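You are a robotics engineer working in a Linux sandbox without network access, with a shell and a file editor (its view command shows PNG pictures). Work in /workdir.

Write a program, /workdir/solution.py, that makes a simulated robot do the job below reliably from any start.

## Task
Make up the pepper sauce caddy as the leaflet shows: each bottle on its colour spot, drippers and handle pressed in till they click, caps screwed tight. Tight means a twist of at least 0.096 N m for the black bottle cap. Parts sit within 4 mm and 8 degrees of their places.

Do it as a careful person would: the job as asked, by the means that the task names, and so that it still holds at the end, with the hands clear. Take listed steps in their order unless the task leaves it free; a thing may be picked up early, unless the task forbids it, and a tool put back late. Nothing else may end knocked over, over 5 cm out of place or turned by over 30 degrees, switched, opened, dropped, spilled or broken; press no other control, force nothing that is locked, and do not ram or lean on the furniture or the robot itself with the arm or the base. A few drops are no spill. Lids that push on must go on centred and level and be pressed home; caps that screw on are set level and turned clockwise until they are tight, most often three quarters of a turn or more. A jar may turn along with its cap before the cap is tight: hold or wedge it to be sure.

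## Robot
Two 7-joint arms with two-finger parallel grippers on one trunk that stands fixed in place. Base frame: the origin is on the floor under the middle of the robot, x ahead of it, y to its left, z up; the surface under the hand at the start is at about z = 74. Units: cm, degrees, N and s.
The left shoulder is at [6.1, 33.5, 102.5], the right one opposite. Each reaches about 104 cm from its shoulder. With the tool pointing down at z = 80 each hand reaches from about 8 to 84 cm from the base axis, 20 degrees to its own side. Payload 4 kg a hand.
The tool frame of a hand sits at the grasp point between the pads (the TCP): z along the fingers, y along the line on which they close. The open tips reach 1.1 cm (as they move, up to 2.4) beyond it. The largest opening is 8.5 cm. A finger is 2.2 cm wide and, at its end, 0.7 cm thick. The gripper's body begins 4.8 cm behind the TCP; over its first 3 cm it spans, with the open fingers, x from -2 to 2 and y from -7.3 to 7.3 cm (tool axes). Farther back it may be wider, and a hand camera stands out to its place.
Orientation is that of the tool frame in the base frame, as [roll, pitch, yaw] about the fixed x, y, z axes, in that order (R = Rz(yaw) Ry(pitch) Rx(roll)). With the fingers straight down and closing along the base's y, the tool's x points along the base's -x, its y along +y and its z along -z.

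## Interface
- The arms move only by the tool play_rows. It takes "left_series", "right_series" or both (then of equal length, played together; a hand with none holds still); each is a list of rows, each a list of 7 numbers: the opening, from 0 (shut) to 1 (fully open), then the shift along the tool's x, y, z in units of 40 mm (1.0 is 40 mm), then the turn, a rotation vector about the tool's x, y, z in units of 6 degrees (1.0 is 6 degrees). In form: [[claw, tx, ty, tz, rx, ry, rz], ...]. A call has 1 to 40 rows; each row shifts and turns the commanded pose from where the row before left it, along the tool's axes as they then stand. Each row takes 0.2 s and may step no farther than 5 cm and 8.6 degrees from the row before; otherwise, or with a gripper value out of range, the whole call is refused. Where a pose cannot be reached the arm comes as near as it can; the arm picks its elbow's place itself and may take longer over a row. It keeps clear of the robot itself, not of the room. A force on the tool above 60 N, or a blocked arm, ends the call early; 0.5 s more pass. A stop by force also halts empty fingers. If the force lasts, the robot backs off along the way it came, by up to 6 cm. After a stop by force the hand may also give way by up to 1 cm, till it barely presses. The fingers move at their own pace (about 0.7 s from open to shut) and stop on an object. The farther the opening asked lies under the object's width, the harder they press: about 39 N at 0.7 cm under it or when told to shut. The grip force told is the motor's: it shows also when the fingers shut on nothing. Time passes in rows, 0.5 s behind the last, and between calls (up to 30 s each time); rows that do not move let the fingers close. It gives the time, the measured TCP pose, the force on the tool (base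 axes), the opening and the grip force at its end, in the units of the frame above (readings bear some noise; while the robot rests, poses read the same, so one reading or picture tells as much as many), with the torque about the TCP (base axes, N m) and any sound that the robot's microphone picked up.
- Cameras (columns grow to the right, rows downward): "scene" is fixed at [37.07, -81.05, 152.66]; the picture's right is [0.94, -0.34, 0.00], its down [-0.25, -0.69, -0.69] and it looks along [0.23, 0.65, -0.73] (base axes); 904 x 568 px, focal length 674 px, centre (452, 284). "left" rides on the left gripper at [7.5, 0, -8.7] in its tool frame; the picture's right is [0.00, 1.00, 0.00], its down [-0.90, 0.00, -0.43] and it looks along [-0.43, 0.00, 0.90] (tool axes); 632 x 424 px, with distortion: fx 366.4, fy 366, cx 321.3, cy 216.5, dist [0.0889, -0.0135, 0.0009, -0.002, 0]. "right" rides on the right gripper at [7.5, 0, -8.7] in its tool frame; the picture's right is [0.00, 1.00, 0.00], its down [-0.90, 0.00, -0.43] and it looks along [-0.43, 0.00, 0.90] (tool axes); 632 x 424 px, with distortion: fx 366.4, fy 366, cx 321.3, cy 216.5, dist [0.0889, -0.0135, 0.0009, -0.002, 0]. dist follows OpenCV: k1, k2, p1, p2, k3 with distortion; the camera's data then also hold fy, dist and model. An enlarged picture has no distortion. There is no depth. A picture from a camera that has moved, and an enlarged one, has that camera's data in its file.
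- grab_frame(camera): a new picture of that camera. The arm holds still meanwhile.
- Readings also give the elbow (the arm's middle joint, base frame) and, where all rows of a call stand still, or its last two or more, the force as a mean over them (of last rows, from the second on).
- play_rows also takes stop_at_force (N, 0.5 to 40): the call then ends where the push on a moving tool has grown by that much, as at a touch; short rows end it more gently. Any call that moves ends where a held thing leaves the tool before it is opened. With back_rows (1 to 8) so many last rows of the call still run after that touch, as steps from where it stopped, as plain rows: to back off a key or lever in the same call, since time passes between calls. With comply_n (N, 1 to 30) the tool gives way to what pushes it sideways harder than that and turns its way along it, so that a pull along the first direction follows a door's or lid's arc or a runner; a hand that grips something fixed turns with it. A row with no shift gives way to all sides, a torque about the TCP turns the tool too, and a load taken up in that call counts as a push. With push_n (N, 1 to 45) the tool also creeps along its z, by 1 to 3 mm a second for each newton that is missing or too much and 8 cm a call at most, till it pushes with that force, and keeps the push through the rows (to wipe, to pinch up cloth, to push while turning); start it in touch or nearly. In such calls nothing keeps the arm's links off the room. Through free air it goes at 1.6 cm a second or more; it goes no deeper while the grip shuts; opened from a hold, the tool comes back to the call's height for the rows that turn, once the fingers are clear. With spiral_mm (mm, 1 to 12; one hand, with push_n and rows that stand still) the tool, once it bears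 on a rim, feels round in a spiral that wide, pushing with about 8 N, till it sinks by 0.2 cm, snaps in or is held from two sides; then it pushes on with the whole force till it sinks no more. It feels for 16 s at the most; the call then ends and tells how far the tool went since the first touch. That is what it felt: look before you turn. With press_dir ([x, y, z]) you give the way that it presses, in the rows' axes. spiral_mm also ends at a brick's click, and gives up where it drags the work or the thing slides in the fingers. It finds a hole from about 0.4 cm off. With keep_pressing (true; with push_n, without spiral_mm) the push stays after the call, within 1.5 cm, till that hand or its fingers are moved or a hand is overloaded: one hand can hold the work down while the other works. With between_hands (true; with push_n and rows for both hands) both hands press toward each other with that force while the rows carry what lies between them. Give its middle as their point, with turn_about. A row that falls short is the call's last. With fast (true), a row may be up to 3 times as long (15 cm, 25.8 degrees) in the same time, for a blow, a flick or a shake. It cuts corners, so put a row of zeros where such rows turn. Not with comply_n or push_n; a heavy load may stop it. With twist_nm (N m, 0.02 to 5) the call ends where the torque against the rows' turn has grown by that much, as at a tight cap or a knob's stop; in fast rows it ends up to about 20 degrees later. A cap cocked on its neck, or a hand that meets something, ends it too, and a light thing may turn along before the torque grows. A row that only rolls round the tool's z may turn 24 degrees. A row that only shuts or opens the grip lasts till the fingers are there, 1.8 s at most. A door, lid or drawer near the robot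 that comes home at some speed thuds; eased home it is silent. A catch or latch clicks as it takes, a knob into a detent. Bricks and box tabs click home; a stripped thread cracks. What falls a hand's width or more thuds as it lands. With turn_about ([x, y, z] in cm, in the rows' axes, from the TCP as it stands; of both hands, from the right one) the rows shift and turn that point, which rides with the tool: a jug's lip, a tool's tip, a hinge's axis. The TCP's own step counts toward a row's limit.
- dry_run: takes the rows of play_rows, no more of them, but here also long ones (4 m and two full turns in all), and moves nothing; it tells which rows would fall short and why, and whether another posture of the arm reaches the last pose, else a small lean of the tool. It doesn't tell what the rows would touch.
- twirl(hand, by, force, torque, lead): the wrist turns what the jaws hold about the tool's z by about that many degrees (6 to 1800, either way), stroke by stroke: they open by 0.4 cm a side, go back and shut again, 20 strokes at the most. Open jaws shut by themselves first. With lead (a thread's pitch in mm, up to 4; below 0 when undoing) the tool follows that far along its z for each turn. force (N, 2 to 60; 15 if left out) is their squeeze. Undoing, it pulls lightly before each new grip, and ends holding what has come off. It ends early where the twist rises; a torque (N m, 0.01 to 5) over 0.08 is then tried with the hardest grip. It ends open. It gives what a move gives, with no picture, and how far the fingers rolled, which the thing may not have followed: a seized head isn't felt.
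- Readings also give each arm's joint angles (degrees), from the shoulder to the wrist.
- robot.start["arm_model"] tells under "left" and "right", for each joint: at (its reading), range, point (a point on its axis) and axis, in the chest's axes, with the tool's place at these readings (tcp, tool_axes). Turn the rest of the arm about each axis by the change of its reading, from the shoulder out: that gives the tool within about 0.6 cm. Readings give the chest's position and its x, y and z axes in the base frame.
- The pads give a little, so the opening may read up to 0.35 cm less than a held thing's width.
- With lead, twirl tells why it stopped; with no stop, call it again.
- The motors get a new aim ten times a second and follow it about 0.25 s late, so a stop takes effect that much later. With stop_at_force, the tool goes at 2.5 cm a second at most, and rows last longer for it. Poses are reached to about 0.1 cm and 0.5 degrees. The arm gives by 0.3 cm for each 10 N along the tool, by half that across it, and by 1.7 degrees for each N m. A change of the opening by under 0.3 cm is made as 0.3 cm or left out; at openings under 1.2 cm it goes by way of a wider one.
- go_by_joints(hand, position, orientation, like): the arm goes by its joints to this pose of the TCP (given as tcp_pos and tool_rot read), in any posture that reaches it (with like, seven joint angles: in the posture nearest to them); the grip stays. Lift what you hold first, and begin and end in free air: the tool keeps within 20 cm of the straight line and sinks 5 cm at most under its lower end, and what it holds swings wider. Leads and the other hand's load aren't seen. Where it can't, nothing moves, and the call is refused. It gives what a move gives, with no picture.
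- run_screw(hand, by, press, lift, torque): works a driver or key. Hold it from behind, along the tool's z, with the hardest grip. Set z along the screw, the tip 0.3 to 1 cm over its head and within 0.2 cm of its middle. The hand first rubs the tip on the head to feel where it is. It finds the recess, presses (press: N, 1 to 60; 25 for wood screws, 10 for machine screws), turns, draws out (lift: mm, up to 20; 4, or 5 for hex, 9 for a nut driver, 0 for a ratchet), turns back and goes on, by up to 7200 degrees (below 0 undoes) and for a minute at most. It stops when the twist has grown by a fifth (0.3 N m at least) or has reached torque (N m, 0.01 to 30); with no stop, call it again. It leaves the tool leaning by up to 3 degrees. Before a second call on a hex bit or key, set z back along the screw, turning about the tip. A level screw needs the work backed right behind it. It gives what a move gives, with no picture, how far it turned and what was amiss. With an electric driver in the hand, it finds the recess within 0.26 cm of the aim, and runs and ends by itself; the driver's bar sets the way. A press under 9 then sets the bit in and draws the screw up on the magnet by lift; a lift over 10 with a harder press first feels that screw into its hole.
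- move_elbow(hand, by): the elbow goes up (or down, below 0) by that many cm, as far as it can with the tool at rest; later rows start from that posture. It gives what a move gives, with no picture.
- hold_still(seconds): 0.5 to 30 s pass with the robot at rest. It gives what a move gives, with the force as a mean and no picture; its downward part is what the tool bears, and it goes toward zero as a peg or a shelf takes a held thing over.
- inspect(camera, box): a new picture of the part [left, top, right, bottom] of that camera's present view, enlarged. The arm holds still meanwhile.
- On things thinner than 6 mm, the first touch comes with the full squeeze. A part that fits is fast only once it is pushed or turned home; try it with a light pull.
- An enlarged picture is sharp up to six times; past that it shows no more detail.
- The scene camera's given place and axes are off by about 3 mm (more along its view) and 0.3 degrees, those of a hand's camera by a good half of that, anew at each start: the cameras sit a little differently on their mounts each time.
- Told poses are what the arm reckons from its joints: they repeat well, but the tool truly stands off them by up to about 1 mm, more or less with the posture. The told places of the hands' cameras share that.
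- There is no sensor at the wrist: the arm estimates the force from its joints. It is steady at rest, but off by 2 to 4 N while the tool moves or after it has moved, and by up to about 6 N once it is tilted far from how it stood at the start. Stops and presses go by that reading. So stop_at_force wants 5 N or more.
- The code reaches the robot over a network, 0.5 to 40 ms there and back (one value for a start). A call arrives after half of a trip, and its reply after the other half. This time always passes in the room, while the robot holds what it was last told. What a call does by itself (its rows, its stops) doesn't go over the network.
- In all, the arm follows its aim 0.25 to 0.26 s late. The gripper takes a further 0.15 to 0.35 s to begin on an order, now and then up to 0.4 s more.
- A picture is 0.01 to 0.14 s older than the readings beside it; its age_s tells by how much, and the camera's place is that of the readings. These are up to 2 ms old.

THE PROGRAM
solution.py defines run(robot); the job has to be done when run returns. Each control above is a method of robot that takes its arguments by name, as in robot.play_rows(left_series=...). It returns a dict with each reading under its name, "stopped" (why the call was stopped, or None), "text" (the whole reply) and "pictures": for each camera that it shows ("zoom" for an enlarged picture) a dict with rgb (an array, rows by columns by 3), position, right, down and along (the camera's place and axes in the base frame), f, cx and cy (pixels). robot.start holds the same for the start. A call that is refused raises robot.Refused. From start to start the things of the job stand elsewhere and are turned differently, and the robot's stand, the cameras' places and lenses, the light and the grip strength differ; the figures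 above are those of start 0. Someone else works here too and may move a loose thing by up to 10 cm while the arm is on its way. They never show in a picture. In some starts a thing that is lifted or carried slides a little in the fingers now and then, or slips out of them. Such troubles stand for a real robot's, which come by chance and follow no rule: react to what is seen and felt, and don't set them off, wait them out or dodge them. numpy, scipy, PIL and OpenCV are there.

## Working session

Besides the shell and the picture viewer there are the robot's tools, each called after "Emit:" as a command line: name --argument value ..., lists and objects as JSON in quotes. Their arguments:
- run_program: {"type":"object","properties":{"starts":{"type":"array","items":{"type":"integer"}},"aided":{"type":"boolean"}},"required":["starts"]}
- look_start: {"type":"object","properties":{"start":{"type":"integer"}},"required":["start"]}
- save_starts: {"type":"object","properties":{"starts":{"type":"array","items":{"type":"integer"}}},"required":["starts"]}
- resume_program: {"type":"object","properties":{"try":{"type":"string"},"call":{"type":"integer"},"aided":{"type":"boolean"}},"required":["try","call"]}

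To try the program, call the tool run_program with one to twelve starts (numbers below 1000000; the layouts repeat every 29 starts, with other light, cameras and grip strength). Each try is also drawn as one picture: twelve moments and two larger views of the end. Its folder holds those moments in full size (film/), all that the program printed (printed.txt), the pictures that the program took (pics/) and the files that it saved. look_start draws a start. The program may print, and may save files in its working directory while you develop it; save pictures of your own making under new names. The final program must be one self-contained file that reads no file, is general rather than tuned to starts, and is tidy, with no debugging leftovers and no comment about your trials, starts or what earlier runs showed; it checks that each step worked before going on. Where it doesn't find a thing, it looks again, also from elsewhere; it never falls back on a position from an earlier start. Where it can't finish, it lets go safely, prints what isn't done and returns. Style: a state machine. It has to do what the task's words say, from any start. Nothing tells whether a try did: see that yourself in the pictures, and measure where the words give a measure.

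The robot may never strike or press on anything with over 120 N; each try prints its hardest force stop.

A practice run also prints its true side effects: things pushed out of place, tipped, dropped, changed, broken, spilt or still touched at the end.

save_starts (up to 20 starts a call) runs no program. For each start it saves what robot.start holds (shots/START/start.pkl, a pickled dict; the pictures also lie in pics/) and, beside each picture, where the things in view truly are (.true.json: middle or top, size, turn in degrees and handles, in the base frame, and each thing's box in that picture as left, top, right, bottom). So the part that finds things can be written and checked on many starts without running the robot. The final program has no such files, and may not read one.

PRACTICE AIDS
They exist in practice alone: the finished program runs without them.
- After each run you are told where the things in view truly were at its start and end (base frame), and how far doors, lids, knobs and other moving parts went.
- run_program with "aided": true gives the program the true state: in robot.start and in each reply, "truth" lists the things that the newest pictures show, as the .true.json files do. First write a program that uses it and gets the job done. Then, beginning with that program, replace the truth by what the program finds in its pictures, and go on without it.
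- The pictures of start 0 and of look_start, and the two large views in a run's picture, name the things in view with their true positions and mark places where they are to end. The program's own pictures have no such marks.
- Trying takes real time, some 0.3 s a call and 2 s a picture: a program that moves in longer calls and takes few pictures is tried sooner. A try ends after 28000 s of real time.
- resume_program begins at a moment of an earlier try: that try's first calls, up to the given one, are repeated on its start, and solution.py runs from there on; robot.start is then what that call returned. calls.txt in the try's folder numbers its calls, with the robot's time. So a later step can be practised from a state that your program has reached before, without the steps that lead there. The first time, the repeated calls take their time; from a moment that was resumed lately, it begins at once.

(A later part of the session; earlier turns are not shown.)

Emit:
run_program --starts '[67,69,71,87,91,95]' --aided true

```text
start 67: the program ran to its end; ended at 1747 s after 751 calls; force stops 0; side effects: none; picture: runs/024_start67/film.png
truly, at the start (base frame, cm): gift caddy middle [46.1, 17.2, 76.6], turned 79.0 degrees; long pale divider middle [63.3, 12.0, 76.6], turned -53.0 degrees; short dark divider middle [66.9, 14.8, 76.6], turned -53.0 degrees; red sauce bottle middle [55.4, 31.0, 79.6], turned 159.0 degrees; yellow sauce bottle middle [82.9, 20.4, 79.6], turned -153.0 degrees; green sauce bottle middle [83.6, 3.6, 79.6], turned -72.0 degrees; brown sauce bottle middle [44.9, 44.2, 79.6], turned 101.0 degrees; white dripper middle [76.0, -8.5, 75.0], turned -74.0 degrees; black bottle cap middle [73.1, -14.9, 75.6], turned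 -92.0 degrees; white dripper middle [68.4, -3.7, 75.0], turned -45.0 degrees; black bottle cap middle [79.8, -16.3, 75.6], turned 99.0 degrees; white dripper middle [75.6, -29.6, 75.0], turned 33.0 degrees; black bottle cap middle [57.9, -38.8, 75.6], turned 4.0 degrees; white dripper middle [70.1, -42.2, 75.0], turned 163.0 degrees; black bottle cap middle [56.5, -8.9, 75.6], turned 35.0 degrees; caddy handle middle [70.4, 17.5, 82.3], turned -53.0 degrees
truly, at the end (base frame, cm): gift caddy middle [41.6, 8.8, 76.6], turned 40.0 degrees; long pale divider middle [41.6, 8.8, 77.0], turned -140.0 degrees; short dark divider middle [41.7, 8.8, 77.0], turned -50.0 degrees; red sauce bottle middle [55.4, 31.0, 79.6], turned 159.0 degrees; yellow sauce bottle middle [82.9, 20.5, 79.6], turned -152.0 degrees; green sauce bottle middle [37.8, 9.1, 80.4], turned -50.0 degrees; brown sauce bottle middle [41.8, 12.5, 80.4], turned 40.0 degrees; black bottle cap middle [73.1, -14.9, 75.6], turned -92.0 degrees; black bottle cap middle [79.8, -16.3, 75.6], turned 99.0 degrees; white dripper middle [75.6, -29.6, 75.0], turned 33.0 degrees; black bottle cap middle [37.8, 9.1, 86.0], turned 66.0 degrees; white dripper middle [70.1, -42.2, 75.0], turned 163.0 degrees; black bottle cap middle [41.8, 12.5, 86.0], turned 67.0 degrees; caddy handle middle [41.6, 8.8, 82.8], turned 40.0 degrees
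Trouble: the long divider was dropped
Trouble: the short divider was dropped
Trouble: the cap was dropped
Trouble: the handle was dropped
Trouble: the handle is not where it was
Trouble: the left arm fell short by 32.1 cm and 52 degrees

start 69: the program ran to its end; ended at 1275 s after 629 calls; force stops 0; side effects: none; picture: runs/024_start69/film.png
truly, at the start (base frame, cm): gift caddy middle [52.5, -4.4, 76.6], turned -16.0 degrees; long pale divider middle [62.7, 25.6, 76.6], turned -105.0 degrees; short dark divider middle [67.1, 24.4, 76.6], turned -105.0 degrees; red sauce bottle middle [51.0, 34.0, 79.6], turned 44.0 degrees; yellow sauce bottle middle [45.9, 27.3, 79.6], turned -177.0 degrees; green sauce bottle middle [39.2, 14.6, 79.6], turned 132.0 degrees; brown sauce bottle middle [81.8, 27.4, 79.6], turned 74.0 degrees; white dripper middle [50.0, 8.3, 75.0], turned 166.0 degrees; black bottle cap middle [67.7, -25.9, 75.6], turned -45.0 degrees; white dripper middle [67.7, -9.1, 75.0], turned -72.0 degrees; black bottle cap middle [29.9, -35.0, 75.6], turned 174.0 degrees; white dripper middle [67.8, -43.1, 75.0], turned 77.0 degrees; black bottle cap middle [69.4, -31.1, 75.6], turned -6.0 degrees; white dripper middle [47.1, -17.6, 75.0], turned 148.0 degrees; black bottle cap middle [44.2, -35.7, 75.6], turned 22.0 degrees; caddy handle middle [71.4, 23.2, 82.3], turned -105.0 degrees
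truly, at the end (base frame, cm): gift caddy middle [51.5, -4.5, 76.6], turned -37.0 degrees; long pale divider middle [51.5, -4.5, 77.0], turned 143.0 degrees; short dark divider middle [51.5, -4.5, 77.0], turned -127.0 degrees; red sauce bottle middle [51.0, 34.0, 79.6], turned 44.0 degrees; yellow sauce bottle middle [45.9, 27.3, 79.6], turned -177.0 degrees; green sauce bottle middle [51.0, -0.8, 80.4], turned 142.0 degrees; brown sauce bottle middle [55.2, -3.9, 80.4], turned 52.0 degrees; white dripper middle [51.8, 5.5, 75.0], turned -100.0 degrees; black bottle cap middle [89.7, 37.6, 75.5], turned -110.0 degrees; black bottle cap middle [29.9, -35.0, 75.6], turned 174.0 degrees; white dripper middle [64.9, -41.2, 75.0], turned 87.0 degrees; black bottle cap middle [55.2, -3.9, 86.0], turned 3.0 degrees; black bottle cap middle [51.0, -0.8, 86.0], turned 52.0 degrees; caddy handle middle [51.5, -4.5, 82.8], turned -37.0 degrees
Trouble: the short divider was dropped
Trouble: the short divider lies out of reach
Trouble: the short divider is not where it was
Trouble: the short divider is not where it was
Trouble: the dripper was dropped
Trouble: the dripper was dropped
Trouble: the dripper slipped out of the fingers
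Trouble: the cap was dropped
Trouble: the cap is not where it was
Trouble: the cap is not where it was
Trouble: the cap is not where it was
Trouble: the handle was dropped

start 71: the program ran to its end; ended at 733 s after 347 calls; force stops 1, the hardest at 72 N; side effects: none; picture: runs/024_start71/film.png
truly, at the start (base frame, cm): gift caddy middle [51.3, 6.6, 76.6], turned 123.0 degrees; long pale divider middle [59.9, 36.3, 76.6], turned -114.0 degrees; short dark divider middle [64.0, 34.5, 76.6], turned -114.0 degrees; red sauce bottle middle [75.7, 11.5, 79.6], turned 141.0 degrees; yellow sauce bottle middle [73.5, 49.9, 79.6], turned -13.0 degrees; green sauce bottle middle [78.9, 3.0, 79.6], turned 133.0 degrees; brown sauce bottle middle [44.4, 44.1, 79.6], turned -15.0 degrees; white dripper middle [82.7, -16.5, 75.0], turned 78.0 degrees; black bottle cap middle [72.5, -11.1, 75.6], turned -64.0 degrees; white dripper middle [50.2, -7.2, 75.0], turned -39.0 degrees; black bottle cap middle [60.1, -35.3, 75.6], turned -100.0 degrees; white dripper middle [58.0, -16.3, 75.0], turned 5.0 degrees; black bottle cap middle [68.1, 4.0, 75.6], turned -66.0 degrees; white dripper middle [72.9, -24.4, 75.0], turned 27.0 degrees; black bottle cap middle [36.6, -21.8, 75.6], turned -165.0 degrees; caddy handle middle [68.2, 32.7, 82.3], turned -114.0 degrees
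truly, at the end (base frame, cm): gift caddy middle [51.1, 6.5, 76.6], turned 123.0 degrees; long pale divider middle [51.1, 6.5, 77.0], turned 123.0 degrees; short dark divider middle [51.6, 6.8, 79.7], turned -148.0 degrees; red sauce bottle middle [75.7, 11.5, 79.6], turned 141.0 degrees; yellow sauce bottle middle [73.5, 49.9, 79.6], turned -13.0 degrees; green sauce bottle middle [78.9, 3.0, 79.6], turned 133.0 degrees; brown sauce bottle middle [44.4, 44.1, 79.6], turned -15.0 degrees; white dripper middle [82.7, -16.5, 75.0], turned 78.0 degrees; black bottle cap middle [72.5, -11.1, 75.6], turned -64.0 degrees; white dripper middle [50.2, -7.2, 75.0], turned -39.0 degrees; black bottle cap middle [60.1, -35.3, 75.6], turned -100.0 degrees; white dripper middle [58.0, -16.3, 75.0], turned 5.0 degrees; black bottle cap middle [68.1, 4.0, 75.6], turned -66.0 degrees; white dripper middle [72.9, -24.4, 75.0], turned 27.0 degrees; black bottle cap middle [36.6, -21.8, 75.6], turned -165.0 degrees; caddy handle middle [61.4, 38.5, 82.3], turned -116.0 degrees
Trouble: the short divider was dropped
Trouble: the left arm was stopped: stopped in row 2 (left hand): the arm was blocked (hand on something outside); the commanded pose is now the measured one
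Trouble: the left arm fell short by 0.9 cm and 3 degrees
Trouble: the left arm was stopped: stopped in row 40 (left hand): the force on the tool passed its limit at 72 N (the readings are from after the stop); the commanded pose is now the measured one
Trouble: the short divider has swung in the fingers
Trouble: the short divider has swung in the fingers
Trouble: the short divider does not go in
Trouble: the short divider has swung in the fingers
Not done: short divider
Not done: brown bottle
Not done: green bottle
Not done: dripper of the brown bottle
Not done: dripper of the green bottle
Not done: cap of the brown bottle
Not done: cap of the green bottle
Not done: handle

start 87: the program ran to its end; ended at 1632 s after 677 calls; force stops 0; side effects: none; picture: runs/024_start87/film.png
truly, at the start (base frame, cm): gift caddy middle [51.1, -21.5, 76.6], turned -168.0 degrees; long pale divider middle [73.3, 18.0, 76.6], turned -86.0 degrees; short dark divider middle [77.8, 18.3, 76.6], turned -86.0 degrees; red sauce bottle middle [52.6, 28.5, 79.6], turned -19.0 degrees; yellow sauce bottle middle [60.7, 28.6, 79.6], turned 17.0 degrees; green sauce bottle middle [58.2, 16.8, 79.6], turned -74.0 degrees; brown sauce bottle middle [63.6, -2.3, 79.6], turned 6.0 degrees; white dripper middle [79.2, -44.6, 75.0], turned 40.0 degrees; black bottle cap middle [74.2, -26.8, 75.6], turned 90.0 degrees; white dripper middle [65.8, -20.3, 75.0], turned -119.0 degrees; black bottle cap middle [58.2, -40.7, 75.6], turned 31.0 degrees; white dripper middle [76.8, -21.2, 75.0], turned -129.0 degrees; black bottle cap middle [58.8, -47.2, 75.6], turned -39.0 degrees; white dripper middle [59.1, -35.4, 75.0], turned -75.0 degrees; black bottle cap middle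 [71.0, -12.3, 75.6], turned 70.0 degrees; caddy handle middle [82.3, 18.6, 82.3], turned -86.0 degrees
truly, at the end (base frame, cm): gift caddy middle [43.9, -10.4, 76.6], turned 146.0 degrees; long pale divider middle [43.9, -10.3, 77.0], turned -34.0 degrees; short dark divider middle [43.8, -10.3, 77.0], turned -124.0 degrees; red sauce bottle middle [52.6, 28.5, 79.6], turned -19.0 degrees; yellow sauce bottle middle [60.7, 28.6, 79.6], turned 17.0 degrees; green sauce bottle middle [44.5, -14.0, 80.4], turned -125.0 degrees; brown sauce bottle middle [40.2, -11.2, 80.4], turned -35.0 degrees; white dripper middle [79.2, -44.6, 75.0], turned 40.0 degrees; black bottle cap middle [44.5, -14.0, 86.0], turned 85.0 degrees; white dripper middle [64.2, -16.4, 75.0], turned 161.0 degrees; black bottle cap middle [40.2, -11.2, 86.0], turned 44.0 degrees; black bottle cap middle [58.8, -47.2, 75.6], turned -39.0 degrees; black bottle cap middle [67.6, -0.7, 75.5], turned -13.0 degrees; caddy handle middle [71.4, 14.7, 75.8], turned -75.0 degrees; dripper rack middle [65.0, -37.0, 74.6], turned -90.0 degrees
Trouble: the long divider was dropped
Trouble: the long divider is not where it was
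Trouble: the long divider does not sit in its place
Trouble: the dripper was dropped
Trouble: the cap was dropped
Trouble: the cap was dropped
Trouble: the handle was dropped
Trouble: the handle slipped out of the fingers
Trouble: the rack is not where it was
Trouble: the rack is not where it was
Trouble: the rack is not where it was
Trouble: the rack is not where it was
Trouble: the rack is not where it was
Trouble: the rack is not where it was
Trouble: the rack is not where it was
Trouble: the rack is not where it was
Trouble: the rack is not where it was
Trouble: the rack is not where it was
Not done: handle

start 91: the program ran to its end; ended at 1127 s after 493 calls; force stops 0; side effects: none; picture: runs/024_start91/film.png
truly, at the start (base frame, cm): gift caddy middle [53.1, 1.9, 76.6], turned -87.0 degrees; long pale divider middle [73.1, 31.4, 76.6], turned -104.0 degrees; short dark divider middle [77.5, 30.3, 76.6], turned -104.0 degrees; red sauce bottle middle [72.9, 15.2, 79.6], turned 12.0 degrees; yellow sauce bottle middle [46.7, 43.5, 79.6], turned 72.0 degrees; green sauce bottle middle [42.6, 23.8, 79.6], turned 12.0 degrees; brown sauce bottle middle [47.8, 32.1, 79.6], turned -72.0 degrees; white dripper middle [70.2, -3.4, 75.0], turned 0.0 degrees; black bottle cap middle [44.2, -11.3, 75.6], turned -117.0 degrees; white dripper middle [73.7, 7.0, 75.0], turned 119.0 degrees; black bottle cap middle [54.2, -11.5, 75.6], turned -21.0 degrees; white dripper middle [59.2, -11.6, 75.0], turned 27.0 degrees; black bottle cap middle [62.9, 6.2, 75.6], turned -107.0 degrees; white dripper middle [75.8, -3.4, 75.0], turned 121.0 degrees; black bottle cap middle [55.8, -33.5, 75.6], turned 36.0 degrees; caddy handle middle [81.8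, 29.2, 82.3], turned -104.0 degrees
truly, at the end (base frame, cm): gift caddy middle [52.3, 2.9, 76.6], turned -108.0 degrees; long pale divider middle [52.2, 3.0, 77.0], turned 72.0 degrees; short dark divider middle [52.2, 2.9, 77.0], turned 162.0 degrees; red sauce bottle middle [72.9, 15.2, 79.6], turned 12.0 degrees; yellow sauce bottle middle [46.7, 43.5, 79.6], turned 72.0 degrees; green sauce bottle middle [55.6, 4.7, 80.4], turned -19.0 degrees; brown sauce bottle middle [53.9, -0.3, 80.4], turned -108.0 degrees; black bottle cap middle [46.4, -11.8, 75.5], turned -93.0 degrees; white dripper middle [73.7, 7.0, 75.0], turned 119.0 degrees; black bottle cap middle [53.9, -0.3, 86.0], turned -43.0 degrees; white dripper middle [58.2, -14.0, 75.0], turned -59.0 degrees; black bottle cap middle [62.9, 6.2, 75.6], turned -107.0 degrees; black bottle cap middle [55.6, 4.7, 86.0], turned 44.0 degrees; caddy handle middle [100.2, 39.2, 74.7], turned -52.0 degrees
Trouble: the short divider was dropped
Trouble: the dripper was dropped
Trouble: the cap was dropped
Trouble: the handle was dropped
Trouble: the handle is not where it was
Trouble: the handle is not where it was
Trouble: the handle is not where it was
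Trouble: the handle is not where it was
Trouble: the handle lies out of reach
Trouble: the handle is not where it was
Trouble: the handle lies out of reach
Trouble: the handle lies out of reach
Not done: handle

start 95: the program ran to its end; ended at 1269 s after 606 calls; force stops 0; side effects: none; picture: runs/024_start95/film.png
truly, at the start (base frame, cm): gift caddy middle [65.7, -4.5, 76.6], turned -42.0 degrees; long pale divider middle [67.1, 22.1, 76.6], turned -86.0 degrees; short dark divider middle [71.6, 22.5, 76.6], turned -86.0 degrees; red sauce bottle middle [55.7, 37.2, 79.6], turned 97.0 degrees; yellow sauce bottle middle [41.7, 24.5, 79.6], turned 87.0 degrees; green sauce bottle middle [49.5, 6.9, 79.6], turned 161.0 degrees; brown sauce bottle middle [44.1, -2.8, 79.6], turned -78.0 degrees; white dripper middle [43.7, -43.1, 75.0], turned 115.0 degrees; black bottle cap middle [41.3, -22.0, 75.6], turned -106.0 degrees; white dripper middle [66.9, -18.7, 75.0], turned 166.0 degrees; black bottle cap middle [49.5, -9.8, 75.6], turned 176.0 degrees; white dripper middle [65.9, -32.8, 75.0], turned -136.0 degrees; black bottle cap middle [70.1, -37.6, 75.6], turned 94.0 degrees; white dripper middle [73.4, -20.1, 75.0], turned 67.0 degrees; black bottle cap middle [57.3, -18.8, 75.6], turned 87.0 degrees; caddy handle middle [76.1, 22.8, 82.3], turned -86.0 degrees
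truly, at the end (base frame, cm): gift caddy middle [35.2, 12.4, 76.6], turned -47.0 degrees; long pale divider middle [35.1, 12.4, 77.0], turned -47.0 degrees; short dark divider middle [35.2, 12.3, 77.0], turned -137.0 degrees; red sauce bottle middle [55.7, 37.2, 79.6], turned 97.0 degrees; yellow sauce bottle middle [41.7, 24.5, 79.6], turned 87.0 degrees; green sauce bottle middle [35.2, 16.1, 80.4], turned 132.0 degrees; brown sauce bottle middle [38.8, 12.3, 80.4], turned -48.0 degrees; white dripper middle [43.7, -43.1, 75.0], turned 115.0 degrees; black bottle cap middle [41.3, -22.0, 75.6], turned -106.0 degrees; white dripper middle [77.8, 4.5, 75.0], turned -174.0 degrees; black bottle cap middle [38.8, 12.3, 86.0], turned 172.0 degrees; black bottle cap middle [70.1, -37.6, 75.6], turned 94.0 degrees; black bottle cap middle [35.2, 16.1, 86.0], turned 131.0 degrees; caddy handle middle [35.2, 12.4, 82.8], turned -47.0 degrees
Trouble: the long divider was dropped
Trouble: the short divider was dropped
Trouble: the dripper was dropped
Trouble: the fingers closed to 1.4 cm on the dripper
Trouble: the cap was dropped
Trouble: the handle was dropped
Trouble: the rack is not where it was
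Trouble: the rack is not where it was
Trouble: the rack is not where it was
```

```bash
cd /workdir; cut -c1-260 runs/024_start71/log.txt | sed -n '/short divider: /,$p' | head -150
```

```text
[56 97s] plan == short divider: left lean 10 at [64.2 34.6]
[59 102s]    #7 see short divider sup 0.77 [-0.09 -0.   -0.07  0.15  0.   -0.08] true short dar d[-0.13 -0.18  0.07] yaw-0 tilt0
[63 112s] take w 0.8 g 40.0 F [-1.1  0.3 -2.4]
[65 114s] FORCED DROP 2 at [63.23 32.16 82.93]
[65 114s] TROUBLE the short divider was dropped 
[79 135s]     locate 0.00 0.05 0.04 0.04 0.05 0.03 0.02 0.05 0.02 0.03 0.05 0.03 0.03 0.04 0.02 0.01 0.02 0.05 0.04 0.05 0.05
[79 135s] search found short divider at [61.96 33.6  75.74] up [ 0. -1.  0.] true short dar d[-0.16 -0.1   0.26] tilt90
[79 135s] plan == short divider: left lean 90 at [63.98 32.73]
[83 174s]      play_rows {'stop_at_force': 6} off [-0.02 -0.08  2.71] F [ 0.5 -0.4  0.4] T [0.03 0.22 0.06] w 0.0 | stopped in row 10 (left hand): the force on the tool changed by as much as was asked; the commanded pose now lies on the row's line, as far alon
[84 182s]      play_rows {'push_n': 8.0, 'keep_pressing': True} off [ 0.03 -0.1  -2.3 ] F [ 0.4 -0.4  0.4] T [0.16 0.08 0.1 ] w 0.0 | None | 
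[98 204s]     locate 0.00 0.15 0.16 0.14 0.10 0.05 0.15 0.08 0.02 0.03 0.07 0.05 0.10 0.15 0.00 0.10 0.03 0.15 0.09 0.15 0.15
[98 204s] search found short divider at [56.5  35.83 75.74] up [-0.   -1.   -0.03] true short dar d[-0.2  -0.03  0.26] tilt90
[98 204s] plan == short divider: left lean 88 at [58.5  34.92]
[103 234s]      play_rows {} off [0.55 0.04 1.41] F [-0.8  1.2  1.4] T [-0.15  0.   -0.01] w 0.0 | stopped in row 2 (left hand): the arm was blocked (hand on something outside); the commanded pose is now the measured one | stops so far: 1
[103 234s] TROUBLE the left arm was stopped: stopped in row 2 (left hand): the arm was blocked (hand on something outside); the commanded pose is now the measured one 
[104 236s]      play_rows {} off [-0.2   0.09 -0.12] F [-0.5 -0.9 -0.6] T [ 0.22 -0.09  0.04] w 2.2 | None | stops so far: 1
[105 237s]      play_rows {} off [ 0.07  0.13 -0.03] F [-0.7  1.  -1.6] T [-0.12 -0.06  0.06] w 2.2 | None | stops so far: 1
[107 242s]      play_rows {} off [-0.01 -0.02 -0.11] F [-0.4 -0.1  0. ] T [-0.06  0.06  0.15] w 8.47 | None | stops so far: 1
[110 249s]      play_rows {} off [-0.07 -0.01 -0.04] F [ 1.4  3.3 -0.8] T [-0.39  0.26  0.01] w 8.47 | None | stops so far: 1
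[113 253s]      play_rows {} off [-0.06 -0.   -0.09] F [ 0.1 -1.1 -0.2] T [0.18 0.   0.16] w 8.47 | None | stops so far: 1
[116 259s]      play_rows {} off [-0.14  0.02 -0.06] F [-0.5  0.9 -0.2] T [-0.1  -0.09  0.05] w 8.47 | None | stops so far: 1
[117 259s]     locate 0.00 0.16 0.04 0.03 0.16 0.07 0.06 0.01 0.04 0.03 0.16 0.12 0.05 0.12 0.01 0.12 0.01 0.16 0.12 0.16 0.16
[117 259s] search found short divider at [56.48 35.81 75.77] up [ 0.   -1.   -0.02] true short dar d[-0.18 -0.01  0.23] tilt90
[117 259s] plan == short divider: left lean 89 at [58.48 34.9 ]
[118 282s]      play_rows {} off [-0.13  0.01 -0.04] F [-0.4  0.9 -0.2] T [-0.1  -0.07  0.02] w 0.0 | None | stops so far: 1
[120 288s]      play_rows {} off [0.35 0.03 0.89] F [ 0.4  1.5 14.3] T [ 0.04 -1.03  0.09] w 0.0 | None | stops so far: 1
[121 289s]      play_rows {} off [0.38 0.02 0.87] F [-1.4  2.7 26. ] T [ 0.05 -2.03  0.06] w 0.0 | None | stops so far: 1
[122 290s]      play_rows {} off [0.36 0.02 0.86] F [-1.5  2.2 37.4] T [ 0.24 -2.91  0.21] w 0.0 | None | stops so far: 1
[122 290s] TROUBLE the left arm fell short by 0.9 cm and 3 degrees 
[123 292s]      play_rows {} off [ 0.03 -0.03  0.01] F [-2.3  1.8 37.3] T [ 0.26 -2.98  0.17] w 2.2 | None | stops so far: 1
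[124 293s]      play_rows {} off [-0.48 -0.1  -2.71] F [ 0.4 -0.2 -2.1] T [-0.07  0.2   0.18] w 2.2 | None | stops so far: 1
[126 299s]      play_rows {} off [0.01 0.06 0.  ] F [-0.9  0.   0.3] T [ 0.12 -0.11  0.15] w 8.47 | None | stops so far: 1
[128 307s]      play_rows {} off [-0.   -0.63 -0.06] F [ 0.7 -0.7 -2. ] T [ 0.16  0.05 -0.06] w 8.51 | None | stops so far: 1
[129 308s]      play_rows {} off [-0.08  0.05 -0.04] F [ 0.2  0.3 -1. ] T [ 0.02  0.   -0.09] w 8.51 | None | stops so far: 1
[132 314s]      play_rows {} off [-0.02 -0.06 -0.03] F [-0.1 -1.8 -1.8] T [ 0.14 -0.08  0.14] w 8.51 | None | stops so far: 1
[135 319s]      play_rows {} off [-0.05  0.02 -0.09] F [-0.1 -0.6 -0.1] T [ 0.13 -0.03 -0.08] w 8.51 | None | stops so far: 1
[138 322s]      play_rows {} off [-0.06  0.04 -0.02] F [ 1.7 -1.2 -1.1] T [ 0.31  0.42 -0.07] w 8.51 | None | stops so far: 1
[140 330s]      play_rows {} off [0.03 4.91 0.04] F [ 0.5  2.8 -0.3] T [-0.49  0.14  0.09] w 8.47 | None | stops so far: 1
[141 332s]      play_rows {} off [0.12 0.07 0.11] F [ 0.   2.8 -0.1] T [-0.45  0.07  0.08] w 8.47 | None | stops so far: 1
[144 338s]      play_rows {} off [0.08 0.19 0.04] F [-1.9  1.1  0.5] T [-0.32  0.05  0.05] w 8.47 | None | stops so far: 1
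[147 341s]      play_rows {} off [0.03 0.21 0.04] F [-1.   0.9 -1.4] T [-0.2  -0.26 -0.08] w 8.47 | None | stops so far: 1
[150 346s]      play_rows {} off [0.02 0.1  0.02] F [ 1.5  0.7 -1.4] T [-0.09  0.34  0.12] w 8.47 | None | stops so far: 1
[153 354s]      play_rows {} off [-0.    0.13  0.02] F [0.4 0.3 1.4] T [-0.05  0.04  0.13] w 8.47 | None | stops so far: 1
[154 354s]     locate 0.00 0.01 0.00 0.19 0.01 0.02 0.00 0.11 0.05 0.07 0.01 0.01 0.09 0.01 0.08 0.14 0.03 0.19 0.13 0.19 0.19
[154 354s] search found short divider at [56.49 35.84 75.97] up [ 0.   -1.    0.02] true short dar d[-0.09 -0.04  0.03] tilt90
[154 354s] plan == set down: left lean 45 at [58.49 34.93] -> [ 51.   -21.8   79.34] up [-1. -0.  0.] lean 45
[156 392s]      play_rows {} off [ 1.58 -0.49  6.26] F [-1.4  1.3  5.6] T [-0.37 -0.05 -0.2 ] w 6.42 | stopped in row 40 (left hand): the force on the tool passed its limit at 72 N (the readings are from after the stop); the commanded pose is now the measured 
[156 392s] TROUBLE the left arm was stopped: stopped in row 40 (left hand): the force on the tool passed its limit at 72 N (the readings are from after the stop); the commanded pose is now the measured one 
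[157 393s]      play_rows {} off [0.03 0.02 0.06] F [-0.4  1.3  7. ] T [-0.45 -0.21 -0.1 ] w 6.5 | None | stops so far: 2, the hardest at 72 N
[159 397s]      play_rows {} off [ 0.25 -0.13 -0.12] F [ 0.3  0.4 -0.4] T [-0.06  0.04  0.11] w 8.51 | None | stops so far: 2, the hardest at 72 N
[160 398s]      play_rows {} off [-0.05 -0.1   0.04] F [ 0.9  0.2 -2.3] T [-0.2   0.18  0.05] w 8.51 | None | stops so far: 2, the hardest at 72 N
[163 404s]      play_rows {} off [-0.05 -0.03  0.08] F [ 0.4  1.5 -0.6] T [-0.28  0.11  0.2 ] w 8.51 | None | stops so far: 2, the hardest at 72 N
[166 411s]      play_rows {} off [-0.04 -0.07  0.06] F [ 0.4  1.9 -0.5] T [-0.17  0.17 -0.05] w 8.51 | None | stops so far: 2, the hardest at 72 N
[169 419s]      play_rows {} off [-0.05 -0.1  -0.07] F [ 1.  -0.2 -2. ] T [ 0.07  0.17 -0.03] w 8.51 | None | stops so far: 2, the hardest at 72 N
[170 419s]     locate 0.00 0.24 0.24 0.02 0.20 0.24 0.24 0.24 0.09 0.02 0.03 0.06 0.01 0.04 0.01 0.07 0.03 0.24 0.16 0.24 0.24
[170 419s] search found short divider at [56.47 35.82 75.79] up [ 0.   -1.   -0.03] true short dar d[-0.07 -0.02  0.21] tilt90
[170 419s] plan == short divider: left lean 45 at [58.47 34.91]
[171 443s]      play_rows {} off [-0.05 -0.1  -0.06] F [ 1.  -0.2 -2. ] T [ 0.08  0.18 -0.02] w 0.0 | None | stops so far: 2, the hardest at 72 N
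[173 447s]      play_rows {} off [ 0.03 -0.06  0.01] F [ 0.7  1.  -0.6] T [-0.15  0.1   0.08] w 0.0 | None | stops so far: 2, the hardest at 72 N
[174 449s]      play_rows {'stop_at_force': 6} off [ 0.02 -0.12  2.61] F [0.3 2.4 1.6] T [-0.37  0.13  0.17] w 0.0 | stopped in row 9 (left hand): the force on the tool changed by as much as was asked; the commanded pose now lies on the row's line, as far alon
[175 455s]      play_rows {'push_n': 8.0, 'keep_pressing': True} off [ 0.29 -0.22 -0.01] F [ 1.6 -4.   7.6] T [0.12 0.02 0.08] w 0.0 | None | stops so far: 2, the hardest at 72 N
[176 456s]      play_rows {} off [-0.29  0.2  -0.42] F [ 0.2  0.  -0.2] T [-0.05  0.04  0.03] w 0.0 | None | stops so far: 2, the hardest at 72 N
[177 457s]      play_rows {} off [ 0.06  0.06 -0.03] F [ 0.4  1.4 -1.1] T [-0.2   0.16  0.05] w 0.0 | None | stops so far: 2, the hardest at 72 N
[179 460s]      play_rows {} off [ 0.03  0.08 -0.13] F [ 0.6  0.4 -1.3] T [-0.27  0.09  0.08] w 8.51 | None | stops so far: 2, the hardest at 72 N
[182 466s]      play_rows {} off [ 0.13  0.07 -0.09] F [0.5 1.6 0.7] T [-0.15  0.13  0.06] w 8.51 | None | stops so far: 2, the hardest at 72 N
[185 470s]      play_rows {} off [ 0.07  0.15 -0.12] F [ 1.3  1.  -1. ] T [-0.16  0.19  0.05] w 8.51 | None | stops so far: 2, the hardest at 72 N
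[188 475s]      play_rows {} off [ 0.09  0.04 -0.03] F [ 0.6  1.9 -1.2] T [-0.28  0.2  -0.02] w 8.51 | None | stops so far: 2, the hardest at 72 N
[189 475s]     locate 0.00 0.25 0.32 0.17 0.16 0.32 0.24 0.08 0.19 0.24 0.23 0.26 0.26 0.32 0.07 0.32 0.14 0.32 0.26 0.32 0.32
[189 475s] search found short divider at [54.72 40.96 75.78] up [-0. -1. -0.] true short dar d[-0.12 -0.06  0.22] tilt90
[189 475s] plan == set down: left lean 45 at [56.71 40.03] -> [ 51.   -21.8   79.34] up [-1. -0.  0.] lean 45
[191 502s]      play_rows {} off [-0.05  0.56 16.07] F [0.9 2.8 1.3] T [-0.43  0.18 -0.1 ] w 6.38 | None | stops so far: 2, the hardest at 72 N
[192 504s]      play_rows {} off [ 0.08  0.04 -0.08] F [0.2 1.6 1.3] T [-0.17  0.17 -0.02] w 6.38 | None | stops so far: 2, the hardest at 72 N
[193 504s]    #8 see short divider sup 0.86 [-0.08 -0.06  0.01 -0.04  0.06 -0.15] true short dar d[-2.07  0.93 -0.24] yaw-0 tilt90
[194 504s]      play_rows {} off [ 0.12  0.08 -0.11] F [0.5 1.9 1.3] T [-0.21  0.22  0.05] w 6.38 | None | stops so far: 2, the hardest at 72 N
[195 505s]      play_rows {} off [ 0.15  0.03 -0.05] F [0.3 2.2 0.9] T [-0.22  0.2  -0.1 ] w 6.38 | None | stops so far: 2, the hardest at 72 N
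[196 508s]      play_rows {'stop_at_force': 12} off [ 0.09  0.05 -0.08] F [-0.4  0.   2.8] T [-0.24  0.16 -0.06] w 6.38 | None | stops so far: 2, the hardest at 72 N
[197 510s]      play_rows {} off [ 0.14 -0.03  0.1 ] F [0.7 0.9 5.4] T [-0.1   0.1  -0.08] w 4.45 | None | stops so far: 2, the hardest at 72 N
[198 512s]      play_rows {} off [ 0.11  0.   -0.1 ] F [0.6 3.1 0.7] T [-0.28  0.26 -0.17] w 4.45 | None | stops so far: 2, the hardest at 72 N
[198 512s] take w 4.45 g 39.0 F [0.6 3.1 0.7]
[200 519s]      play_rows {} off [0.34 0.   0.08] F [-2.4  1.6  0.4] T [-0.22 -0.08 -0.28] w 4.45 | None | stops so far: 2, the hardest at 72 N
[201 520s]      play_rows {} off [0.01 0.03 0.05] F [-0.8  2.6  0.5] T [-0.28  0.17 -0.44] w 4.45 | None | stops so far: 2, the hardest at 72 N
[202 520s]    #9 load short divider sup 0.80 [-0.19  0.02  0.28  0.34 -0.1  -0.  ] true short dar d[-0.16 -2.29 -5.34] yaw-0 tilt88
[203 521s]      play_rows {} off [0.   0.13 0.  ] F [-1.7  2.7 -1.7] T [-0.27 -0.26 -0.41] w 4.45 | None | stops so far: 2, the hardest at 72 N
[204 522s]      play_rows {} off [ 0.    0.04 -0.  ] F [-2.3  2.5 -1.4] T [-0.25 -0.19 -0.35] w 4.45 | None | stops so far: 2, the hardest at 72 N
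[205 526s]      play_rows {'stop_at_force': 9} off [0.1  0.03 0.99] F [-1.   2.1  1.6] T [-0.3   0.12 -0.32] w 4.45 | stopped in row 20 (left hand): the force on the tool changed by as much as was asked; the commanded pose now lies on the row's line, as far al
[205 526s] set_down left [-0.01  0.12  0.02 -0.36  0.45  0.4 ] misses 0
[206 527s]      play_rows {} off [-0.05  0.07  0.  ] F [-0.5  1.5  1. ] T [-0.17  0.15 -0.37] w 5.81 | None | stops so far: 2, the hardest at 72 N
[207 529s]      play_rows {} off [-0.1   0.08  0.02] F [-0.7  2.2 -0.3] T [-0.19  0.   -0.35] w 5.81 | None | stops so far: 2, the hardest at 72 N
[208 529s]    #10 see short divider sup 0.93 [ 0.01  0.    0.18 -0.   -0.09 -0.01] true short dar d[-0.2  -2.22 -5.33] yaw-1 tilt90
[208 529s] plan == set down: right lean 45 at [ 51.  -21.8] -> [ 51. -21.  74.] up [0. 0. 1.] lean 45
[210 536s]      play_rows {} off [ 0.31  0.2  -0.54] F [-0.1 -0.2 -0.1] T [0.   0.02 0.19] w 5.81 | None | stops so far: 2, the hardest at 72 N
[211 537s]      play_rows {} off [0.1  0.01 0.02] F [ 0.5  1.  -2.5] T [-0.26  0.23  0.08] w 5.81 | None | stops so far: 2, the hardest at 72 N
[213 546s]      play_rows {} off [-0.03 -0.06  3.76] F [ 0.1 -0.7 -1.3] T [0.13 0.19 0.1 ] w 2.77 | None | stops so far: 2, the hardest at 72 N
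[214 547s]      play_rows {} off [-0.01  0.    0.03] F [ 1.5 -1.8 -1.4] T [0.13 0.22 0.14] w 2.77 | None | stops so far: 2, the hardest at 72 N
[215 547s]    #11 see short divider sup 0.87 [ 0.04 -0.2  -0.02  0.15 -0.14 -0.01] true short dar d[ 0.   -2.42 -5.3 ] yaw-3 tilt90
[216 548s]      play_rows {} off [-0.1  -0.03  0.03] F [ 0.7 -1.  -1.5] T [0.13 0.12 0.1 ] w 2.77 | None | stops so far: 2, the hardest at 72 N
[217 551s]      play_rows {'stop_at_force': 12} off [-0.07 -0.03  0.02] F [ 1.9 -0.8 -0.6] T [-0.11  0.26  0.35] w 2.77 | None | stops so far: 2, the hardest at 72 N
[218 552s]      play_rows {} off [-0.06 -0.02  0.02] F [ 1.8 -1.3 -1.7] T [0.17 0.33 0.37] w 0.8 | None | stops so far: 2, the hardest at 72 N
[219 555s]      play_rows {} off [-0.06 -0.02  0.07] F [ 1.4 -1.7 -2.4] T [0.2  0.44 0.14] w 0.8 | None | stops so far: 2, the hardest at 72 N
[219 555s] take w 0.8 g 40.6 F [ 1.4 -1.7 -2.4]
[221 559s]      play_rows {} off [-0.04 -0.01 -0.02] F [-0.5 -0.1 -0.7] T [ 0.04 -0.13 -0.04] w 0.8 | None | stops so far: 2, the hardest at 72 N
[222 559s]    #12 load short divider sup 0.91 [-0.12  0.06  0.03 -0.03 -0.11  0.03] true short dar d[-0.16  0.08  0.05] yaw0 tilt0
[223 560s]      play_rows {} off [-0.03  0.03  0.08] F [-0.8  0.1 -0.3] T [-0.08 -0.18 -0.1 ] w 0.8 | None | stops so far: 2, the hardest at 72 N
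[224 565s]      play_rows {'stop_at_force': 9} off [-0.1  -0.    1.01] F [-0.2 -0.3  0. ] T [ 0.21 -0.09 -0.05] w 0.8 | stopped in row 21 (right hand): the force on the tool changed by as much as was asked; the commanded pose now lies on the row's line, as far
[224 565s] set_down left [-0.04 -0.09 -0.08 -0.03 -0.11 -0.07] misses 0
[225 566s]      play_rows {} off [ 0.   -0.01  0.  ] F [ 0.  -0.7 -0.8] T [ 0.2  -0.1  -0.05] w 2.17 | None | stops so far: 2, the hardest at 72 N
[226 568s]      play_rows {} off [ 0.03 -0.03  0.01] F [-0.1 -0.4 -0.9] T [-0.03 -0.06 -0.05] w 2.17 | None | stops so far: 2, the hardest at 72 N
[227 568s]    #13 see short divider sup 0.96 [-0.04 -0.08 -0.12  0.07 -0.37  0.22] true short dar d[-0.11  0.11  0.12] yaw-0 tilt0
[227 568s] plan == short divider: right lean 0 at [ 51. -21.]
[229 571s]      play_rows {} off [ 0.05  0.   -0.06] F [-0.8 -0.9 -0.9] T [ 0.16 -0.12 -0.09] w 2.77 | None | stops so far: 2, the hardest at 72 N
[230 571s]    #14 see short divider sup 0.89 [-0.33 -0.11 -0.    0.    0.    0.17] true short dar d[ 0.07 -0.13  0.  ] yaw-0 tilt0
[231 571s]      play_rows {} off [ 0.03  0.04 -0.09] F [-0.5 -0.3  0. ] T [ 0.05 -0.07 -0.05] w 2.77 | None | stops so far: 2, the hardest at 72 N
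[232 574s]      play_rows {'stop_at_force': 12} off [ 0.05  0.02 -0.06] F [-0.1 -0.5 -0.1] T [ 0.14  0.06 -0.09] w 2.77 | None | stops so far: 2, the hardest at 72 N
[233 576s]      play_rows {} off [ 0.05  0.02 -0.06] F [-0.1 -0.6 -0.1] T [ 0.13  0.06 -0.09] w 0.8 | None | stops so far: 2, the hardest at 72 N
[234 577s]      play_rows {} off [ 0.03  0.05 -0.07] F [0.5 0.  0.4] T [ 0.03 -0.04 -0.09] w 0.8 | None | stops so far: 2, the hardest at 72 N
[234 577s] take w 0.8 g 39.5 F [0.5 0.  0.4]
[236 581s]      play_rows {} off [ 0.09 -0.02 -0.03] F [-0.7 -0.5 -1.4] T [ 0.08 -0.08 -0.04] w 0.8 | None | stops so far: 2, the hardest at 72 N
[237 581s]    #15 load short divider sup 0.68 [-0.46 -0.03  0.56  0.07 -7.27 -0.38] true short dar d[0.25 0.19 0.6 ] yaw-1 tilt0
[237 581s] TROUBLE the short divider has swung in the fingers 
[238 583s]      play_rows {} off [-0.01 -0.01  0.04] F [-0.6 -1.4 -1.2] T [ 0.23 -0.16 -0.05] w 0.8 | None | stops so far: 2, the hardest at 72 N
[240 588s]      play_rows {} off [-0.02 -0.01 -0.07] F [ 0.2 -0.8 -0.2] T [ 0.03  0.08 -0.11] w 0.8 | None | stops so far: 2, the hardest at 72 N
[241 588s]    #16 load short divider sup 0.94 [ 0.46  0.13 -0.55 -0.06  5.94  0.34] true short dar d[ 0.09 -0.44 -0.65] yaw-0 tilt8
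[242 589s]      play_rows {} off [ 0.    0.07 -0.03] F [-0.9 -0.3 -2.9] T [ 0.05 -0.21  0.  ] w 0.8 | None | stops so far: 2, the hardest at 72 N
[243 590s]      play_rows {} off [-0.06  0.1  -0.07] F [-0.3  0.6 -1.7] T [-0.01 -0.09 -0.04] w 0.8 | None | stops so far: 2, the hardest at 72 N
[244 591s]      play_rows {} off [-0.01  0.02  0.03] F [-0.2  0.3 -1.4] T [-0.09  0.18 -0.18] w 0.8 | None | stops so far: 2, the hardest at 72 N
[245 591s]      play_rows {} off [-0.06  0.07 -0.01] F [ 0.   0.6 -0.8] T [-0.09 -0.11 -0.02] w 0.8 | None | stops so far: 2, the hardest at 72 N
[246 596s]      play_rows {'stop_at_force': 9} off [-0.06  0.07  1.  ] F [-0.7 -2.2 -1.2] T [ 0.46 -0.07 -0.11] w 0.8 | stopped in row 19 (right hand): the force on the tool changed by as much as was asked; the commanded pose now lies on the row's line, as far
[246 596s] set_down left [-0.01 -0.01 -0.01  0.08 -0.43  0.14] misses 0
[247 597s]      play_rows {} off [ 0.   -0.01  0.  ] F [ 0.1  0.2 -1.3] T [ 0.21  0.   -0.12] w 2.17 | None | stops so far: 2, the hardest at 72 N
[248 598s]      play_rows {} off [ 0.05 -0.    0.05] F [-1.5 -0.1  0.4] T [ 0.03 -0.21 -0.06] w 2.17 | None | stops so far: 2, the hardest at 72 N
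[249 598s]    #17 see short divider sup 0.86 [ 0.02 -0.02 -0.05  0.   -0.24  0.16] true short dar d[ 0.01 -0.17  0.05] yaw-0 tilt0
[249 598s] plan == short divider: right lean 0 at [39.  0.]
[251 604s]      play_rows {} off [ 0.05 -0.06  0.04] F [ 0.6 -0.7 -2.6] T [0.22 0.07 0.  ] w 2.77 | None | stops so far: 2, the hardest at 72 N
[252 604s]    #18 see short divider sup 0.87 [ 0.27  0.06 -0.03  0.    0.    0.1 ] true short dar d[-0.19  0.01  0.03] yaw-0 tilt0
[253 605s]      play_rows {} off [ 0.04 -0.01  0.08] F [-0.7 -0.3 -2.4] T [ 0.1  -0.13 -0.06] w 2.77 | None | stops so far: 2, the hardest at 72 N
[254 608s]      play_rows {'stop_at_force': 12} off [ 0.02 -0.05  0.06] F [-0.4  0.7 -0.3] T [-0.14 -0.1  -0.14] w 2.77 | None | stops so far: 2, the hardest at 72 N
[255 610s]      play_rows {} off [ 0.01 -0.05  0.03] F [ 0.4 -0.2 -1.5] T [-0.11  0.13 -0.04] w 0.8 | None | stops so far: 2, the hardest at 72 N
[256 611s]      play_rows {} off [ 0.04 -0.01  0.08] F [-0.1 -0.3 -1.3] T [ 0.04  0.04 -0.27] w 0.8 | None | stops so far: 2, the hardest at 72 N
[256 611s] take w 0.8 g 39.8 F [-0.1 -0.3 -1.3]
[258 615s]      play_rows {} off [ 0.05 -0.06 -0.05] F [-0.3  0.6 -0.9] T [-0.08 -0.11  0.09] w 0.8 | None | stops so far: 2, the hardest at 72 N
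[259 615s]    #19 load short divider sup 0.68 [-0.07 -0.04  0.21  0.03 -3.04 -0.49] true short dar d[-0.03 -0.11  0.27] yaw-0 tilt1
[260 615s]    #20 see caddy sup 0.80 [ 0.24 -0.05 -0.05  0.    0.   -0.09] true gift cadd d[-0.2  -0.17  0.06] yaw0 tilt0
[261 617s]      play_rows {} off [ 0.06 -0.07  0.12] F [ 0.3 -0.5 -1.2] T [0.01 0.   0.01] w 0.8 | None | stops so far: 2, the hardest at 72 N
[262 618s]      play_rows {} off [ 0.07 -0.03 -0.03] F [-0.7  1.  -1.2] T [-0.22 -0.13 -0.07] w 0.8 | None | stops so far: 2, the hardest at 72 N
[263 618s]      play_rows {} off [ 0.05 -0.05  0.01] F [ 0.5 -0.4 -2.6] T [0.12 0.02 0.02] w 0.8 | None | stops so far: 2, the hardest at 72 N
[264 620s]      play_rows {'stop_at_force': 7} off [ 0.03 -0.05  0.92] F [ 0.  -1.1  0.4] T [ 0.02  0.02 -0.01] w 0.8 | stopped in row 7 (right hand): the force on the tool changed by as much as was asked; the commanded pose now lies on the row's line, as far 
[264 620s] enter left [-0.01  0.    4.53 -0.08 -0.26 -0.11] misses 0
[265 621s]      play_rows {} off [ 0.02 -0.02 -0.05] F [ 0.5  0.1 -1.5] T [0.1  0.06 0.04] w 0.8 | None | stops so far: 2, the hardest at 72 N
[266 621s]    #21 load short divider sup 0.71 [-0.06 -0.    0.06 -0.01  0.43  0.08] true short dar d[-0.16 -0.11  0.  ] yaw-1 tilt3
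[267 621s]    #22 see caddy sup 0.81 [-0.01 -0.02  0.02  0.    0.   -0.02] true gift cadd d[-0.22 -0.18  0.04] yaw0 tilt0
```

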